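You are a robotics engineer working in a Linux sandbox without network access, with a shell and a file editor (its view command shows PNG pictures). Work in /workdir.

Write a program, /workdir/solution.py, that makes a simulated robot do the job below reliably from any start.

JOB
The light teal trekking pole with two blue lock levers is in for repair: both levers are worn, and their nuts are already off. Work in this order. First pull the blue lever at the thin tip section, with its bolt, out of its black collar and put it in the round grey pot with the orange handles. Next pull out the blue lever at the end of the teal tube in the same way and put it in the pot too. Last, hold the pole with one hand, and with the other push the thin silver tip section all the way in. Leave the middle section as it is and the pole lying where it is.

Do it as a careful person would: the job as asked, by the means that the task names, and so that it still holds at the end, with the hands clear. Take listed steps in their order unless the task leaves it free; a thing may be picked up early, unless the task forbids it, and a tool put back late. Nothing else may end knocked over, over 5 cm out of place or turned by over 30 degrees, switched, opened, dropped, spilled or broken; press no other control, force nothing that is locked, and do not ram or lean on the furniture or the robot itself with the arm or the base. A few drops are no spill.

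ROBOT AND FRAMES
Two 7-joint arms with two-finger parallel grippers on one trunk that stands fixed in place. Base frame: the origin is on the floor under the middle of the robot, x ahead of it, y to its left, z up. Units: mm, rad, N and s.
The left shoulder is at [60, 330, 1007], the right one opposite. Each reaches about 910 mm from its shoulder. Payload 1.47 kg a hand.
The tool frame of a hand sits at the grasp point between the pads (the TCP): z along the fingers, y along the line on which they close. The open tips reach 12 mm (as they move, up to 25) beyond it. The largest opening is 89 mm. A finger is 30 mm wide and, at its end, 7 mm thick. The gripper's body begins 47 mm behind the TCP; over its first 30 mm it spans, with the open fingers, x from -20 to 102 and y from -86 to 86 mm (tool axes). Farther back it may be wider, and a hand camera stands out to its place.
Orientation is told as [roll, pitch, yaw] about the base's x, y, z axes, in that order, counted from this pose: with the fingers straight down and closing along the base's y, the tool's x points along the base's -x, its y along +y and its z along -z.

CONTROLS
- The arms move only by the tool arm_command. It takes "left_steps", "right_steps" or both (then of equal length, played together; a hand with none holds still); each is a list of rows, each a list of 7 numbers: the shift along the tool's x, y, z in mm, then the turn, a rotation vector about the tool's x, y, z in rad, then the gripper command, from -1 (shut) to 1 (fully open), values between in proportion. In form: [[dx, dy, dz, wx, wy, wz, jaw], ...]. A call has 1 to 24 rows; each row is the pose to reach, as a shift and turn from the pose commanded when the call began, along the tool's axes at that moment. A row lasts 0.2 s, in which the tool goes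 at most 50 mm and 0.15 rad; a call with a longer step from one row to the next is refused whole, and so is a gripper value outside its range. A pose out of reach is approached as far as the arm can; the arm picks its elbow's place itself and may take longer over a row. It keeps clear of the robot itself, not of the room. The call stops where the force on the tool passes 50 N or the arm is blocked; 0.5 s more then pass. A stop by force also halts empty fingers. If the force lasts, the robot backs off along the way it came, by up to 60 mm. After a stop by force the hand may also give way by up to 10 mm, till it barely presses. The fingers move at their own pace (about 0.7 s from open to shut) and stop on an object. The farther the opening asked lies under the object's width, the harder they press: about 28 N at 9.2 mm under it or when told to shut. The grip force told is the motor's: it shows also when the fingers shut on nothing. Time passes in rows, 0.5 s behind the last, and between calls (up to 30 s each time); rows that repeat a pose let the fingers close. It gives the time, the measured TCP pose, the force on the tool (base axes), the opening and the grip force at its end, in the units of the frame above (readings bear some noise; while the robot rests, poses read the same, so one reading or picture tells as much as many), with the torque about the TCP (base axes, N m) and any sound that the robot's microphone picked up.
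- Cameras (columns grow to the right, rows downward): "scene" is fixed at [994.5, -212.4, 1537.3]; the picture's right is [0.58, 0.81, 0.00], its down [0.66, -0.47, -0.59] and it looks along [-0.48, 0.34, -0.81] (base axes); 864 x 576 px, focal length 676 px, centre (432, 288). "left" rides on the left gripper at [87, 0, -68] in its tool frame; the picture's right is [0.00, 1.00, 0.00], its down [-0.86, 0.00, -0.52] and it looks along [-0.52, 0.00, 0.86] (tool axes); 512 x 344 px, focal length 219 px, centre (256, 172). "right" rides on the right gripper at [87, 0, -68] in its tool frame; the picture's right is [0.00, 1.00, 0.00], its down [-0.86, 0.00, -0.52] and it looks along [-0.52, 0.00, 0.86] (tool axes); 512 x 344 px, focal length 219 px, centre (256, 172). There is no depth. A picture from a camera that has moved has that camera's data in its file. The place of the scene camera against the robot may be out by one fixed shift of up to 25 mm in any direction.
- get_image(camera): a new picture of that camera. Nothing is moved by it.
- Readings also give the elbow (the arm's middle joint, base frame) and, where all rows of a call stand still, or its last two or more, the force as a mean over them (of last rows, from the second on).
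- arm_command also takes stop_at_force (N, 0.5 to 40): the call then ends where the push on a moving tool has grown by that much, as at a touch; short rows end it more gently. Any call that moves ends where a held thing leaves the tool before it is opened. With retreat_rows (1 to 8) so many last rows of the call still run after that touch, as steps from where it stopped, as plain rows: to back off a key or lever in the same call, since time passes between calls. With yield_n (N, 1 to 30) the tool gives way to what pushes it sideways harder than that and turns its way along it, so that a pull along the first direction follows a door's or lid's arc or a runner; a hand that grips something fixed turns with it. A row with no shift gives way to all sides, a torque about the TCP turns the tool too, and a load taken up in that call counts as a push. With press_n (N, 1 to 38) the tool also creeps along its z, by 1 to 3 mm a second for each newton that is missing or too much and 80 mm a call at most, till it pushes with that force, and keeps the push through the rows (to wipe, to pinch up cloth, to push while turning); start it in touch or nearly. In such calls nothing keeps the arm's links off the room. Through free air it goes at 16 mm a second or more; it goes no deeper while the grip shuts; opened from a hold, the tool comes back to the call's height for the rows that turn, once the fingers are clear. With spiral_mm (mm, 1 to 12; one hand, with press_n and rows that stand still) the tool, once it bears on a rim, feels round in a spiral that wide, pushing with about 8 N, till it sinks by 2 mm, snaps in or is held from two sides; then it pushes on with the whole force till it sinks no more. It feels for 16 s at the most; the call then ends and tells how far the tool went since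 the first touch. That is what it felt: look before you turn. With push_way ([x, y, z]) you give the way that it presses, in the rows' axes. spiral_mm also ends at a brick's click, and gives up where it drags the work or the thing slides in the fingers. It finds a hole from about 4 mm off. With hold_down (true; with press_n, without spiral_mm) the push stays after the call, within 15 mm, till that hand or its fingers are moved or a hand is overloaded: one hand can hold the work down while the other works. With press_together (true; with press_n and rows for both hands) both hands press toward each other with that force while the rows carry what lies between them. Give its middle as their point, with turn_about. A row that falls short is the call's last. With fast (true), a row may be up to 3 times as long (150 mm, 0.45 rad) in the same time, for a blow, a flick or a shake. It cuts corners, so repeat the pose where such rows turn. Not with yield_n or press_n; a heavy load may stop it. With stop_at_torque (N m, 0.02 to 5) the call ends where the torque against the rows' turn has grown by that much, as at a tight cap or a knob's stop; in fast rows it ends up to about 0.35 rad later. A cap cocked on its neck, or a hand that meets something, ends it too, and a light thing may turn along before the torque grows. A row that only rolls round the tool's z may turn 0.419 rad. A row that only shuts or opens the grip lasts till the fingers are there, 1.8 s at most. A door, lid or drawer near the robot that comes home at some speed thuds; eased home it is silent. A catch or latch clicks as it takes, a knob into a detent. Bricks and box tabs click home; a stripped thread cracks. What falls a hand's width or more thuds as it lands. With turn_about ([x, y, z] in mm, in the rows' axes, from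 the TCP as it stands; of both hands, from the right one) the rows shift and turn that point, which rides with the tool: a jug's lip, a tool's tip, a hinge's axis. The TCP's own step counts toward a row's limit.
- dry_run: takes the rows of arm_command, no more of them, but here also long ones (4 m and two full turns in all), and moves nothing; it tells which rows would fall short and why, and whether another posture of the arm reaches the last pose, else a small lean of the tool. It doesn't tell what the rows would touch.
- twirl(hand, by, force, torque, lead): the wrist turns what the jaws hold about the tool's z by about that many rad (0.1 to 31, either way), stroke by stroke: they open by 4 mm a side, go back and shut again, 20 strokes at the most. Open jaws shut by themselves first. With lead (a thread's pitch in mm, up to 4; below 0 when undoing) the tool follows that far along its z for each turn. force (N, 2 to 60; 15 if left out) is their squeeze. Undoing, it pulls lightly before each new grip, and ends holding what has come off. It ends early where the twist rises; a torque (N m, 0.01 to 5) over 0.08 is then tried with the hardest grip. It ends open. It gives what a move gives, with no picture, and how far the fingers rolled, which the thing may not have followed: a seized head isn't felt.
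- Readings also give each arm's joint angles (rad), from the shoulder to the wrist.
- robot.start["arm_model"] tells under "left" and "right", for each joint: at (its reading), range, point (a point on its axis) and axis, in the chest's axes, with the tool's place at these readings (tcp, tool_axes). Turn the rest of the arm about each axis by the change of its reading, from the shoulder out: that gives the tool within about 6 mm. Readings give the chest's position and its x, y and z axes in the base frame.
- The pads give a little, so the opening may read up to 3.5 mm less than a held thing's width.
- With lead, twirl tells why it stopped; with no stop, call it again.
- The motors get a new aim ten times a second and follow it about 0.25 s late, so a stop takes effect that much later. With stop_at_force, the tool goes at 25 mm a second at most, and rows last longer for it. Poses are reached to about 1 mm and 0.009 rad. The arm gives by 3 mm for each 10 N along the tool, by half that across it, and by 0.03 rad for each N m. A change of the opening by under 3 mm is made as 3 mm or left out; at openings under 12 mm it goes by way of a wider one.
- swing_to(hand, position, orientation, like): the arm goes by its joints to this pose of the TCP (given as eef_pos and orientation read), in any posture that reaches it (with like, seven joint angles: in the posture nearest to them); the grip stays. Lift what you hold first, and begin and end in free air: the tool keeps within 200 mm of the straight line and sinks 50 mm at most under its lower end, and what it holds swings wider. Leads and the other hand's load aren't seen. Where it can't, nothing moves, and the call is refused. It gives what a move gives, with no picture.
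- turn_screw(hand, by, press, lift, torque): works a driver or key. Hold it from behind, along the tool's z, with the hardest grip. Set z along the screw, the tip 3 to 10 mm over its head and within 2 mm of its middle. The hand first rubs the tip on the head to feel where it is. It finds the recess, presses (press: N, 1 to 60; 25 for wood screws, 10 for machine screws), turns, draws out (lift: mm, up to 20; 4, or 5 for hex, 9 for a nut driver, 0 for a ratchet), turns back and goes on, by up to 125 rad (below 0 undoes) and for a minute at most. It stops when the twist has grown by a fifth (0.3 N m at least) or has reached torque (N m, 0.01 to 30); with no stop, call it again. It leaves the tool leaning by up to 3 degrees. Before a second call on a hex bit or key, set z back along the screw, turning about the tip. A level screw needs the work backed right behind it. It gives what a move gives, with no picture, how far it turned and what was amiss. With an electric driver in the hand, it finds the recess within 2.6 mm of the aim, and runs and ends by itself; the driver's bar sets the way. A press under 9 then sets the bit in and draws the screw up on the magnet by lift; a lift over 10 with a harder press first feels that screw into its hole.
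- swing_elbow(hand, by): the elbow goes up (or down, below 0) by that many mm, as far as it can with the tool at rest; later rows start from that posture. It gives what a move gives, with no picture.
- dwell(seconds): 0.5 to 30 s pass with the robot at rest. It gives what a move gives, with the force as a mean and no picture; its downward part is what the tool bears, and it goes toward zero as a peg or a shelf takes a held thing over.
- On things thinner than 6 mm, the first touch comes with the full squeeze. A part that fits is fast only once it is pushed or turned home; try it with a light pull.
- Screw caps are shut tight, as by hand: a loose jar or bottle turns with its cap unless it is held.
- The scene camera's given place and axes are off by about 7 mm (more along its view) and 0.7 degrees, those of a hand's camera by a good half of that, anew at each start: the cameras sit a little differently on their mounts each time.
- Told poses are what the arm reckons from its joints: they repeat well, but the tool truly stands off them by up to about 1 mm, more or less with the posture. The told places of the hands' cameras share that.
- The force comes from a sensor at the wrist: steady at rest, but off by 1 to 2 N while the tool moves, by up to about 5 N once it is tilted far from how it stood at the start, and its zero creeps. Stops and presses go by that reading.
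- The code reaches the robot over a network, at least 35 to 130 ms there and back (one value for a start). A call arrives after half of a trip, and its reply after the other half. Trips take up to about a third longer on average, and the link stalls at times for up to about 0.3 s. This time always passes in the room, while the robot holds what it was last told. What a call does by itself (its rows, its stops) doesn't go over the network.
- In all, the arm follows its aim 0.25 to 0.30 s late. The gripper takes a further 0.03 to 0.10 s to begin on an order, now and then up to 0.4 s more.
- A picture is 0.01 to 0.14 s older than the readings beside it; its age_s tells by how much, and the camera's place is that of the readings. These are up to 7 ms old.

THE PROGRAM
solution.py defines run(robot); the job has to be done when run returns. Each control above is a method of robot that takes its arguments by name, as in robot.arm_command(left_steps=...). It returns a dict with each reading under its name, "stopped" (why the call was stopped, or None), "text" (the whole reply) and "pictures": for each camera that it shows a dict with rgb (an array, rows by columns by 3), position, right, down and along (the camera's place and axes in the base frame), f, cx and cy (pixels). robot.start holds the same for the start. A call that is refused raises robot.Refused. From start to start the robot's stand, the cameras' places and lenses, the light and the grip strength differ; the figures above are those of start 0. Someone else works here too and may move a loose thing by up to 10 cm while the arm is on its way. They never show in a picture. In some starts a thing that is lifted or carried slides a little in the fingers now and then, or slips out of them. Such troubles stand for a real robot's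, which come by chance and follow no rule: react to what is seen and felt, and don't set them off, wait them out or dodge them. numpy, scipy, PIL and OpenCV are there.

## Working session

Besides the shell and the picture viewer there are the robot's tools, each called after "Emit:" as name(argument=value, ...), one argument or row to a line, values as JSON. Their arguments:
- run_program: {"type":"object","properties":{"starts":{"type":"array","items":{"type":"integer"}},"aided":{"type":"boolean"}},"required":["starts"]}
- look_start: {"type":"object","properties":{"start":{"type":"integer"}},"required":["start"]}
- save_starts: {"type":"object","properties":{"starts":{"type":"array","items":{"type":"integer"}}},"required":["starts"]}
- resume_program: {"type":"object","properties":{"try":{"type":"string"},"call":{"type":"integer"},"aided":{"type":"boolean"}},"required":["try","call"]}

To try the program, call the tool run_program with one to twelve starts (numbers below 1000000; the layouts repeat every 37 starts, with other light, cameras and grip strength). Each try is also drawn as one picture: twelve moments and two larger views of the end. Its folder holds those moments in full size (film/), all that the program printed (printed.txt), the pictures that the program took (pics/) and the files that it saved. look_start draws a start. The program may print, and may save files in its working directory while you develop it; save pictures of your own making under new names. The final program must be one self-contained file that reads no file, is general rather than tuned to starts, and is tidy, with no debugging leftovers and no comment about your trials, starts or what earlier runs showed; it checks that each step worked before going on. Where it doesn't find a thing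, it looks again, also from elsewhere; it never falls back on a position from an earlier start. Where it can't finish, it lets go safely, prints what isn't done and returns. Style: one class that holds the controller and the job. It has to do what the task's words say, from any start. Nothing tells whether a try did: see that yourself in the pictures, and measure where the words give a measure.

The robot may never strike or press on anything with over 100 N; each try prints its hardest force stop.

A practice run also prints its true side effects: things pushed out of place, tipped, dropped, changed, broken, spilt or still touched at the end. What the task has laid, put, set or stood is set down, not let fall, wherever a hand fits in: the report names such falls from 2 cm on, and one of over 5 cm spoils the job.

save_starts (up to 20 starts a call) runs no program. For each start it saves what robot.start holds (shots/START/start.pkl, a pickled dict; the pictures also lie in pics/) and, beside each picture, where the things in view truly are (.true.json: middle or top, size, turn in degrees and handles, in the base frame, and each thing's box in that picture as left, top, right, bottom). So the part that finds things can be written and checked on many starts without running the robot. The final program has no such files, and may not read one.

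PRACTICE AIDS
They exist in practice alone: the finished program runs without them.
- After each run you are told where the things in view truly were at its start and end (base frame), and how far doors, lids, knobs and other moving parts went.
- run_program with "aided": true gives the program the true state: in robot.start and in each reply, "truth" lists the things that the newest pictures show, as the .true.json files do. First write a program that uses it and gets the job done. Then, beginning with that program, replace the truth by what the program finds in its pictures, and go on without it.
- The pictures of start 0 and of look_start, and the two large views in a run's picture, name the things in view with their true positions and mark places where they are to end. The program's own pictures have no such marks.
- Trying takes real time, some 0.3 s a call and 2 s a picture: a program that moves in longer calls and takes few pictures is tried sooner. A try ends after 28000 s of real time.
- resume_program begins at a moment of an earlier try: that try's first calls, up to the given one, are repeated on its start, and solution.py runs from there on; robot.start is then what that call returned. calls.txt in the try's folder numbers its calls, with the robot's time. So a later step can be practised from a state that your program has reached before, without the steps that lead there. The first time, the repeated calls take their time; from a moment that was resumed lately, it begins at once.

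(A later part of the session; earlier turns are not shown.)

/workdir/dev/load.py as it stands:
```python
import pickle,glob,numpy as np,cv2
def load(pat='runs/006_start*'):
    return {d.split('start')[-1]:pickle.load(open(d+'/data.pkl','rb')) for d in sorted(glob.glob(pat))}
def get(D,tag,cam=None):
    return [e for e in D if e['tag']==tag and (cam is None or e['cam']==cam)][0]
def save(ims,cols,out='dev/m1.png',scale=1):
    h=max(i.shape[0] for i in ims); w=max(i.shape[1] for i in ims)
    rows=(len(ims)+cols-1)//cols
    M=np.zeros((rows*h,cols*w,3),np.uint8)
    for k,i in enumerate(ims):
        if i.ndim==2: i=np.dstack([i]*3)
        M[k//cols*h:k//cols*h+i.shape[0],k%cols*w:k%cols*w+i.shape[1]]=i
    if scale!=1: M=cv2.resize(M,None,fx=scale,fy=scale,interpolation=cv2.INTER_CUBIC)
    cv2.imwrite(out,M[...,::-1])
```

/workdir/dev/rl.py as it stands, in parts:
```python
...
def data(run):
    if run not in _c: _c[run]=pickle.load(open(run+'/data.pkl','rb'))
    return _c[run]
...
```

```bash
cd /workdir && python3 - <<'E'
import sys; sys.path.insert(0,'dev')
from rl import *
f=lambda a:' '.join('%5.2f'%x for x in a)
for run in ['runs/020_start2206','runs/020_start207','runs/014_start101']:
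    print(run)
    for e in data(run)[2:]:
        R=e['read']; h=e['cam'] if e['cam']!='scene' else 'right'
        if e['caller'] in ('lay_in_pot',): continue
        print('  %-15s'%e['caller'][:15],h[0],np.round(R[h+'_eef_pos']),f(R[h+'_joint angles']))
E
python3 - <<'E'
import pickle
f=lambda a:' '.join('%4.1f'%x for x in a)
for s in range(0,37,3):
    R=pickle.load(open(f'/workdir/shots/{s}/start.pkl','rb'))
    print(s,[round(x) for x in R['left_eef_pos']],f(R['left_joint angles']),'|',[round(x) for x in R['right_eef_pos']],f(R['right_joint angles']))
E
```

```text
runs/020_start2206
  survey          r [ 490. -169. 1000.]  1.27 -0.29 -0.81  2.20 -0.37  0.98 -2.50
  calibrate       r [ 437. -254.  844.]  1.29 -0.18 -1.10  2.52 -0.24  0.71 -2.75
  calibrate       l [446. 265. 844.]  0.57 -0.07 -0.41  2.50 -0.04  0.70 -2.97
  sight_pole      l [620. 172. 823.]  0.43  0.56 -0.37  1.78  0.90  0.99 -2.05
  look_at_collar  r [ 594. -103.  941.]  1.29  0.36 -0.94  1.91  0.27  0.79 -2.89
  look_at_collar  r [ 595. -105.  821.]  0.95  0.49 -0.55  2.01  0.28  0.48 -2.88
  look_at         r [531. -15. 834.]  0.73  0.58 -0.21  1.61  0.22  1.11 -2.71
  look_at         r [527. -20. 830.]  0.70  0.57 -0.18  1.65  0.21  1.09 -2.72
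  look_at_collar  r [594.  13. 941.]  0.87  0.44 -0.31  1.63 -0.03  0.87 -2.52
  look_at_collar  r [595.  11. 819.]  0.85  0.61 -0.29  1.74  0.01  0.60 -2.51
  look_at         r [531. -20. 829.]  0.68  0.58 -0.15  1.63  0.19  1.09 -2.69
  look_at         r [530. -19. 829.]  0.66  0.58 -0.13  1.63  0.17  1.10 -2.69
  sight_pole      l [621. -40. 820.]  0.68  0.74 -0.28  1.53  0.92  0.85 -1.70
  sight_tip       r [ 618. -354.  820.]  0.09  0.60 -0.38  1.73  0.80  1.15 -2.26
  sight_tip       r [ 617. -204.  820.]  0.29  0.54 -0.28  1.82  0.85  0.96 -2.07
runs/020_start207
  survey          r [ 490. -170. 1000.]  1.43 -0.35 -0.94  2.19 -0.46  1.01 -2.43
  calibrate       r [ 541. -258.  847.]  0.45  0.22 -0.30  2.15  0.09  0.78 -3.06
  calibrate       l [541. 263. 847.]  0.38  0.22 -0.25  2.15  0.07  0.78 -3.06
  sight_pole      l [716. 173. 827.]  0.23  0.85 -0.22  1.28  0.78  1.12 -1.87
  look_at_collar  r [ 695. -107.  940.]  0.53  0.55 -0.22  1.46  0.03  0.90 -2.80
  look_at_collar  r [ 698. -109.  820.]  0.52  0.70 -0.21  1.57  0.07  0.63 -2.81
  look_at         r [631. -16. 837.]  0.52  0.93 -0.08  1.01  0.14  1.36 -2.72
  look_at         r [629. -22. 829.]  0.51  0.92 -0.08  1.05  0.15  1.34 -2.73
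  look_at_collar  r [697.  15. 940.]  0.65  0.79 -0.20  1.05  0.02  1.08 -2.63
  look_at_collar  r [697.  12. 820.]  0.64  0.89 -0.17  1.23  0.00  0.81 -2.60
  look_at         r [632. -20. 829.]  0.50  0.93 -0.05  1.02  0.13  1.35 -2.72
  look_at         r [629. -21. 829.]  0.49  0.92 -0.04  1.03  0.12  1.35 -2.71
  sight_pole      l [721. -42. 820.]  0.48  1.04 -0.13  1.00  0.72  0.93 -1.57
  sight_tip       r [ 722. -356.  819.] -0.10  0.94 -0.19  1.11  0.69  1.30 -2.05
  sight_tip       r [ 720. -206.  819.]  0.10  0.86 -0.11  1.27  0.69  1.11 -1.89
runs/014_start101
  survey          r [ 490. -170. 1000.]  1.73 -0.56 -1.13  2.17 -0.70  1.14 -2.25
  calibrate       r [ 427. -254.  844.]  1.63 -0.66 -1.41  2.50 -0.83  0.96 -2.29
  calibrate       l [443. 266. 844.]  0.58 -0.08 -0.41  2.51 -0.05  0.70 -2.97
  sight_pole      l [615. 170. 824.]  0.43  0.56 -0.37  1.80  0.90  0.99 -2.06
  sight_pole      l [620. 175. 824.]  0.43  0.56 -0.38  1.79  0.90  0.99 -2.05
  locate_lever    r [ 595. -105.  940.]  2.50 -0.61 -1.85  1.85 -0.87  1.02 -2.17
  locate_lever    r [ 593. -114.  819.]  2.61 -0.75 -2.08  1.95 -1.11  0.82 -2.01
  look_at         r [528. -21. 834.]  2.88 -0.94 -2.01  1.60 -0.74  1.29 -2.13
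  look_at         r [528. -22. 829.]  2.88 -0.94 -2.01  1.61 -0.74  1.28 -2.13
  locate_lever    r [595.   6. 940.]  2.91 -0.74 -1.99  1.58 -0.94  1.16 -2.02
  locate_lever    r [592.   7. 820.]  2.96 -0.88 -2.14  1.69 -1.11  0.96 -1.89
  look_at         r [531. -21. 829.]  2.86 -1.00 -1.96  1.58 -0.81  1.32 -2.11
  look_at         r [529. -22. 830.]  2.85 -1.00 -1.96  1.59 -0.81  1.32 -2.10
  sight_pole      l [617. -38. 820.]  0.68  0.73 -0.28  1.55  0.92  0.85 -1.71
  sight_tip       r [ 615. -350.  820.]  2.02 -0.98 -2.01  1.79 -0.41  0.95 -1.49
  sight_tip       r [ 616. -199.  820.]  2.25 -0.97 -2.00  1.86 -0.47  0.79 -1.22
0 [424, 185, 1063]  0.7 -0.3 -0.3  2.1 -0.1  1.4 -2.7 | [374, -115, 1067]  0.8 -0.3 -0.2  2.1 -0.1  1.4 -2.5
3 [420, 193, 1035]  0.7 -0.3 -0.3  2.2 -0.1  1.3 -2.7 | [435, -159, 1019]  1.4 -0.4 -0.9  2.1 -0.3  1.3 -2.5
6 [434, 161, 996]  0.7 -0.2 -0.2  2.2 -0.1  1.2 -2.7 | [425, -183, 1023]  1.4 -0.5 -0.9  2.2 -0.4  1.3 -2.4
9 [411, 212, 1050]  0.7 -0.4 -0.3  2.2 -0.1  1.3 -2.7 | [438, -149, 1051]  1.5 -0.3 -0.9  2.0 -0.3  1.4 -2.5
12 [618, 247, 969] -0.5  0.4  0.8  1.6 -0.3  1.2 -2.8 | [410, -215, 1026]  1.4 -0.6 -0.8  2.2 -0.4  1.4 -2.4
15 [399, 234, 1041]  0.6 -0.5 -0.3  2.2 -0.1  1.3 -2.7 | [448, -116, 1041]  0.6 -0.1 -0.1  2.0 -0.0  1.3 -2.6
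18 [449, 207, 1046]  1.2 -0.4 -0.8  2.1 -0.3  1.4 -2.6 | [441, -140, 1008]  1.1 -0.2 -0.6  2.1 -0.1  1.2 -2.6
21 [451, 105, 1020]  0.5 -0.1  0.0  2.0  0.0  1.2 -2.6 | [519, -320, 986] -1.5  0.6  1.8  2.0 -0.6  1.3 -2.7
24 [434, 162, 1030]  0.7 -0.2 -0.2  2.1 -0.1  1.3 -2.7 | [438, -150, 1030]  1.5 -0.3 -0.9  2.1 -0.3  1.3 -2.5
27 [486, 220, 968]  1.7 -0.4 -1.3  2.1 -0.4  1.2 -2.5 | [439, -147, 1005]  1.5 -0.3 -0.9  2.1 -0.3  1.2 -2.5
30 [412, 210, 1019]  0.7 -0.4 -0.3  2.2 -0.1  1.3 -2.7 | [429, -174, 1034]  1.4 -0.4 -0.9  2.1 -0.3  1.3 -2.4
33 [428, 177, 1066]  0.7 -0.3 -0.2  2.0 -0.1  1.4 -2.7 | [418, -198, 1058]  1.4 -0.5 -0.8  2.1 -0.4  1.4 -2.4
36 [431, 168, 1073]  0.7 -0.3 -0.2  2.0 -0.1  1.4 -2.7 | [551, -234, 993] -1.1  0.6  1.6  1.8 -0.6  1.4 -2.5
```

```bash
cd /workdir && ls && cat dev/mk.sh && wc -l dev/main.py && sed -n 1,400p dev/main.py
```

```text
__pycache__
dev
pics
runs
shots
solution.py
start0
#!/bin/bash
# mk.sh [hookfile]: solution.py = main + logging wrapper ; mk.sh final: plain
cd /workdir
if [ "$1" = final ]; then cp dev/main.py solution.py; else
python3 - "$1" <<'PY'
import sys
w=open('dev/wrap.py').read()
if sys.argv[1]: w=w.replace('#HOOKS#',open(sys.argv[1]).read())
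open('solution.py','w').write(open('dev/main.py').read()+w)
PY
fi
python3 -m py_compile solution.py
907 dev/main.py
"""Pull two worn lock levers off a trekking pole, put them in the pot, push the tip section in.

Lengths are in mm and forces in N. The hand on the side of the pole's handle is the holder,
the other one the worker. Places on the pole are given as the distance from the end of the
teal tube toward the tip.
"""
from itertools import combinations, product

import cv2
import numpy as np
from scipy import ndimage
from scipy.spatial.transform import Rotation

AHEAD, LEFT, UP = np.eye(3)
HANDS = ("left", "right")

# The robot.
FINGERS_DOWN = np.diag([-1.0, 1.0, -1.0])   # tool axes at orientation zero
FULL_OPENING = 89.0
FINGER_REACH = 24.5                         # tips beyond the TCP, up to half open
OPEN_FINGER_REACH = 12.0                    # and fully open
FINGER_HALF_WIDTH = 15.0
FINGER_THICKNESS = 7.0
WRIST_BACK, WRIST_ASIDE = 247.0, 76.0       # the wrist's centre, from the TCP
EASY_STRETCH = 622.0                        # shoulder to wrist, elbow still bent
VIEW_SPOT = np.array([34.0, 0.0, 125.0])    # tool point that the camera sees clear of the fingers

# The things. Heights are above the bench.
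AXIS_HEIGHT = 14.0
TUBE_WIDTH, MIDDLE_WIDTH, FERRULE_WIDTH = 18.0, 16.0, 11.0
TUBE_LENGTH = 230.0
COLLAR_FACE = 14.0                          # from a lever to the tip-side face of its collar
HOME_LENGTH = 90.0                          # what sticks out of the collar with the tip section in
HUB_HEIGHT, BLADE_HEIGHT = 29.0, 41.0
POT_RADIUS, POT_HEIGHT, POT_FLOOR = 76.0, 44.0, 4.0

# The way of working.
TRAVEL_HEIGHT = 112.0                       # TCP height at which all things are cleared
HAND_SPACING = 160.0                        # between the TCPs
TUBE_HOLD = -140.0                          # where the teal tube is held
TIP_SEARCH = 240.0                          # how far beyond its collar the tip is first looked for
POLE_PITCH, LEVER_PITCH, LAYING_PITCH = np.radians([30.0, -15.0, 25.0])
TRIES = 4


class PoleRepair:
    """The controller, the picture reading and the job."""

    def __init__(self, robot):
        self.robot = robot
        self.reading = robot.start
        self.aim = {hand: self.pose(hand) for hand in HANDS}
        self.opening = {hand: FULL_OPENING for hand in HANDS}
        self.camera_shift = {hand: np.zeros(3) for hand in HANDS}
        self.holder, self.worker = HANDS
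        self.bench = None       # height of the bench top
        self.origin = None      # end of the teal tube
        self.tipward = None     # direction of the pole
        self.seats = {}         # place of each lever along the pole
        self.seated = {}        # how far beside the axis each lever stands, while in its collar
        self.pot = None         # middle of the pot's floor
        self.blue_in_pot = 0.0  # area of the levers seen in the pot
        self.carrying = False

    # ------------------------------------------------------------------ the job

    def run(self):
        steps = [
            ("finding the pole and the pot", self.survey),
            ("the tip section's lever into the pot", lambda: self.remove_lever("lower")),
            ("the teal tube's lever into the pot", lambda: self.remove_lever("upper")),
            ("pushing the tip section in", self.push_tip_in),
        ]
        for done, (_, step) in enumerate(steps):
            try:
                step()
            except (RuntimeError, ValueError, IndexError, self.robot.Refused) as trouble:
                self.withdraw()
                print(f"Stopped: {trouble}. Not done:", "; ".join(name for name, _ in steps[done:]))
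                return
        self.withdraw()
        print("Done: both levers are in the pot and the tip section is in.")

    def survey(self):
        """Find the pole and the pot from afar, then true up both hand cameras."""
        for reach, spread, height, pitch in ((490, 170, 1000, -12), (450, 260, 1070, -22),
                                             (540, 130, 1080, 0)):
            for hand, side in zip(HANDS, (1, -1)):
                self.move(hand, np.array([reach, side * spread, height]),
                          self.axes(AHEAD, np.radians(pitch)), FULL_OPENING)
            views = [self.look(camera) for camera in (*HANDS, "scene")]
            if self.find_pole(views) and any(self.find_pot(view) for view in views):
                break
        else:
            raise RuntimeError("the pole with two blue levers and the pot were not both seen")
        self.holder, self.worker = HANDS if self.tipward @ LEFT < 0 else HANDS[::-1]
        self.calibrate(self.worker, [(290, 175), (350, 160), (240, 200)])
        self.calibrate(self.holder, [(-230, 175), (-290, 160), (-180, 200)])

    def remove_lever(self, name):
        """Bring one lever from its collar into the pot, and fetch it if it is lost on the way."""
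        worker = self.worker
        for _ in range(3 * TRIES):
            if name in self.seated and self.opening[self.holder] > 0:
                self.hold_pole(TUBE_HOLD, TUBE_WIDTH)
            standing = name in self.seated and self.sight_lever(name)
            if standing:
                self.pull_lever(name)
            elif not self.fetch_stray_lever(name):
                if self.pot_has_gained_lever():
                    break
                raise RuntimeError(f"the {name} lever is nowhere to be seen")
            if self.carrying and self.lay_in_pot(standing):
                if self.pot_has_gained_lever() or self.find_stray_lever(name) is None:
                    break
        else:
            raise RuntimeError(f"the {name} lever did not get into the pot")
        if self.worker != worker:
            self.swap_hands()

    def push_tip_in(self):
        """Hold the middle section, so that it takes the push, and slide the tip section home."""
        hand = self.worker
        self.release(self.holder)
        end = self.collar() + TIP_SEARCH
        for _ in range(TRIES):
            if abs(self.width(self.holder) - MIDDLE_WIDTH) > 3:
                self.release(self.holder)
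                self.hover_over_tip(end)
                self.hold_pole((self.seats["lower"] + self.seats["upper"]) / 2 - 14, MIDDLE_WIDTH)
                end = self.sight_tip(end)
            ferrule = end - 36
            gripped = self.grip_at(hand, self.on_pole(ferrule, AXIS_HEIGHT), self.astride(hand, ferrule), 40)
            at_stop = (gripped is not None and abs(gripped - FERRULE_WIDTH) < 4
                       and self.slide_to_stop(end - self.collar() - HOME_LENGTH))
            self.release(hand)
            end = self.sight_tip(self.collar() + HOME_LENGTH if at_stop else end)
            if at_stop and end - self.collar() < HOME_LENGTH + 6:
                return
        raise RuntimeError("the tip section does not go all the way in")

    def withdraw(self):
        """Set down what is carried, let go and lift both hands clear."""
        if self.bench is None:
            return
        try:
            if self.carrying:
                spot = self.on_pole(self.seats["lower"] + 120, TRAVEL_HEIGHT) - 70 * self.forward()
                self.travel(self.worker, spot, self.axes(self.forward(), 0))
                self.touch_down(self.worker, spot[2] - TRAVEL_HEIGHT + 15)
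        except (RuntimeError, self.robot.Refused) as trouble:
            print(f"The lever could not be set down beside the pole: {trouble}.")
        for hand in (self.worker, self.holder):
            self.release(hand)
        for hand in (self.worker, self.holder):
            self.park(hand)

    def park(self, hand):
        """Let go and take a hand back to its own side, high over the bench."""
        self.release(hand)
        spot = self.at_height(self.shoulder(hand) + 400 * AHEAD, 260)
        if np.linalg.norm(self.aim[hand][0] - spot) > 20:
            self.move(hand, (self.aim[hand][0] + spot) / 2)
            self.move(hand, spot, self.axes(AHEAD, 0), FULL_OPENING)

    def give_way(self, hand, position):
        """Park a hand that stands too near to where the other one is going."""
        if np.linalg.norm((self.aim[hand][0] - position)[:2]) < HAND_SPACING:
            self.park(hand)

    def swap_hands(self):
        self.park(self.worker)
        self.holder, self.worker = self.worker, self.holder

    # ------------------------------------------------------------------ handling the pole

    def forward(self):
        """The level direction across the pole, away from the robot."""
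        across = np.cross(UP, self.tipward)
        return across if across @ AHEAD > 0 else -across

    def on_pole(self, place, height):
        """The point over a place on the pole, at a height above the bench."""
        return self.at_height(self.origin + place * self.tipward, height)

    def at_height(self, point, height):
        return np.array([point[0], point[1], self.bench + height])

    def collar(self):
        """The place where the tip section comes out of its collar."""
        return self.seats["lower"] + COLLAR_FACE

    def lever_position(self, name):
        return self.on_pole(self.seats[name], BLADE_HEIGHT) + self.seated[name] * self.forward()

    def hold_pole(self, place, width):
        """Grip the pole with the holder, and check by the width that it is the right section."""
        hand, opening = self.holder, 48
        for _ in range(2 * TRIES):
            spot = self.on_pole(place, TRAVEL_HEIGHT)
            self.give_way(self.worker, spot)
            self.travel(hand, spot, self.astride(hand, place), opening)
            self.sight_pole(hand)
            if np.linalg.norm(self.on_pole(place, TRAVEL_HEIGHT) - spot) > 6:
                continue
            axes = self.astride(hand, place)
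            gripped = self.grip_at(hand, self.on_pole(place, AXIS_HEIGHT), axes, opening)
            if gripped is not None and abs(gripped - width) < 1.5:
                self.bench = self.aim[hand][0][2] - self.finger_depth(axes, opening) - 2
                return
            self.release(hand)
            opening = width + 10 if gripped is None else 48
        raise RuntimeError("the pole could not be gripped")

    def astride(self, hand, place):
        """Tool axes for gripping the pole, rolled toward the robot as far as the arm's reach needs."""
        upright = self.axes(self.tipward if hand == self.worker else -self.tipward, POLE_PITCH)
        for lean in np.radians(np.arange(0, 31, 2.5)):
            axes = Rotation.from_rotvec(lean * np.cross(self.forward(), UP)).as_matrix() @ upright
            if self.reaches(hand, self.on_pole(place, 28), axes):
                break
        return axes

    def sight_pole(self, hand):
        """Bring the pole's position up to date, from farther off if need be."""
        if self.track_pole(self.look(hand)):
            return
        self.travel(hand, self.on_pole(TUBE_HOLD / 2, 250) - 60 * self.forward(),
                    self.axes(-self.tipward, POLE_PITCH))
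        if not any(self.track_pole(self.look(camera)) for camera in (hand, "scene")):
            raise RuntimeError("the pole is out of sight")

    def hover_over_tip(self, end):
        self.travel(self.worker, self.on_pole(end - 15, TRAVEL_HEIGHT), self.astride(self.worker, end), 60)

    def sight_tip(self, expected):
        """Look for the end of the tip section and return its place."""
        for _ in range(TRIES):
            self.hover_over_tip(expected)
            view = self.look(self.worker)
            end = self.trace_tip(view, expected)
            if end is not None and abs(end - expected) < 30:
                self.track_collar(view)
                return end
            expected = expected + 50 if end is None else end
        raise RuntimeError("the end of the tip section was not seen")

    def slide_to_stop(self, expected):
        """Push the gripped tip section inward till the force tells of its end stop."""
        hand, way = self.worker, -self.tipward
        rest = self.force(hand) @ way
        self.move(hand, self.aim[hand][0] + max(expected - 15, 0) * way, step=5, stop_at_force=20)
        sliding = min(rest - self.force(hand) @ way, 15)
        for _ in range(17):
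            self.move(hand, self.aim[hand][0] + 3 * way, step=3, contact=True)
            if min(self.width(hand), self.width(self.holder)) < 4:
                return False
            if rest - self.force(hand) @ way > sliding + 5:
                self.move(hand, self.aim[hand][0] - 8 * way, step=3, contact=True)
                return True
        return False

    # ------------------------------------------------------------------ handling the levers

    def sight_lever(self, name):
        """Tell whether a lever stands in its collar, and note where.

        One that lies on the bench seems to shift between the view from high up and the close one.
        """
        for aside in (0, 40, -40):
            view = self.look_at_collar(name, TRAVEL_HEIGHT + 120, aside)
            self.track_pole(view)
            first = self.lever_near(view, self.seats[name])
            second = first and self.lever_near(self.look_at_collar(name, TRAVEL_HEIGHT), first[0])
            if second and second[1] > first[1] - 9:
                self.seats[name], self.seated[name] = second
                return True
        del self.seated[name]
        return False

    def look_at_collar(self, name, height, aside=0):
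        spot = self.on_pole(self.seats[name] + aside, height) - 25 * self.forward()
        self.travel(self.worker, spot, self.axes(self.forward(), LEVER_PITCH), 45)
        return self.look(self.worker)

    def pull_lever(self, name):
        """Take the lever by its edges, down to the hub, and draw its bolt straight up.

        If the fingers meet something on the way down, they try narrower and with their near edge.
        """
        hand = self.worker
        axes = self.axes(self.forward(), LEVER_PITCH)
        hub = self.at_height(self.lever_position(name), HUB_HEIGHT)
        for opening, offset in ((45, 0), (30, 11)):
            grip = hub - axes @ (offset, 0, FINGER_REACH)
            self.move(hand, grip + 40 * UP, axes, opening)
            if self.move(hand, grip, step=4, stop_at_force=4):
                break
            self.release(hand)
        else:
            return
        self.carrying = 15 < self.close(hand) < 24
        if self.carrying:
            self.carrying = self.move(hand, grip + 30 * UP, step=3, stop_at_force=35) and self.width(hand) > 2.5
        if self.carrying:
            del self.seated[name]
            self.carry(self.at_height(grip, TRAVEL_HEIGHT), axes)
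        if not self.carrying:
            self.release(hand)

    def carry(self, position, axes):
        """Move the worker with a lever in it; tell whether the lever is still there."""
        hand = self.worker
        self.give_way(self.holder, position)
        for _ in range(2):
            arrived = self.move(hand, position, axes, step=20)
            self.carrying = self.width(hand) > 2.5
            if arrived or not self.carrying:
                return self.carrying
        raise RuntimeError("the hand with the lever is blocked")

    def lay_in_pot(self, standing):
        """Lower the lever onto a clear part of the pot's floor and let go once it touches."""
        hand = self.worker
        doubted = None
        for _ in range(TRIES):
            view = self.sight_pot()
            if not (self.carrying and self.carry(*self.clear_spot(view, standing))):
                break
            seen = self.pot
            stays = ((doubted is not None and np.linalg.norm(seen - doubted) < 6)
                     or (self.find_pot(self.look(hand), near=seen) and np.linalg.norm(self.pot - seen) < 10))
            self.pot = doubted = seen
            if stays:
                self.touch_down(hand, self.pot[2] + 15)
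                self.carrying = self.width(hand) > 2.5
                break
        else:
            raise RuntimeError("the pot does not stay under the hand")
        laid = self.carrying
        self.release(hand, slack=7)
        return laid

    def look_at(self, point, back=0):
        """Bring the worker's camera over a point, as upright as its reach allows, and look."""
        hand = self.worker
        for pitch in np.radians([10, 0, -10, -20, -30]):
            axes = self.axes(AHEAD, pitch)
            spot = point - axes @ VIEW_SPOT - back * axes[:, 2]
            spot[2] = max(spot[2], self.bench + TRAVEL_HEIGHT)
            if self.reaches(hand, spot, axes):
                break
        if self.carrying:
            self.carry(spot, axes)
        else:
            self.give_way(self.holder, spot)
            self.travel(hand, spot, axes, 45)
        return self.look(hand)

    def sight_pot(self):
        """Hover so that the whole floor of the pot is in view, and return that view."""
        back = 0
        for _ in range(2 * TRIES):
            before, view = self.pot, self.look_at(self.pot, back)
            if self.find_pot(view, near=before):
                if back == 0 and np.linalg.norm(self.pot - before) < 12:
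                    return view
                back = 0
            else:
                back = 0 if back and self.find_pot(self.look("scene")) else 130
        raise RuntimeError("the pot is out of sight")

    def pot_has_gained_lever(self):
        view = self.sight_pot()
        area = sum(area for middle, area, _ in self.blue_patches(view, POT_FLOOR + 8)
                   if np.linalg.norm((middle - self.pot)[:2]) < POT_RADIUS)
        gained = area > self.blue_in_pot + 70
        self.blue_in_pot = max(area, self.blue_in_pot)
        return gained

    def find_stray_lever(self, name):
        """Search the bench round the collar and the pot; return a close view and the lever's points."""
        collar, pot = self.on_pole(self.seats[name], 0), self.at_height(self.pot, 0)
        between = (collar + pot) / 2
        for point, back in ((between, 110), (collar + 60 * self.tipward, 60), (collar - 40 * self.tipward, 90),
                            (pot - 90 * AHEAD, 110), (pot + 150 * self.tipward, 130)):
            view = self.look_at(point, back)
            points = self.stray_lever(view, between, 260)
            if points is not None:
                close_view = self.look_at(points.mean(axis=0) + 15 * AHEAD, 15)
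                close_points = self.stray_lever(close_view, points.mean(axis=0), 40)
                return (view, points) if close_points is None else (close_view, close_points)
        return None

    def fetch_stray_lever(self, name):
        """Pinch up a lever that lies on the bench, or first slide it into the open; False if none is seen."""
        stray = self.find_stray_lever(name)
        if stray is None:
            return False
        view, points = stray
```

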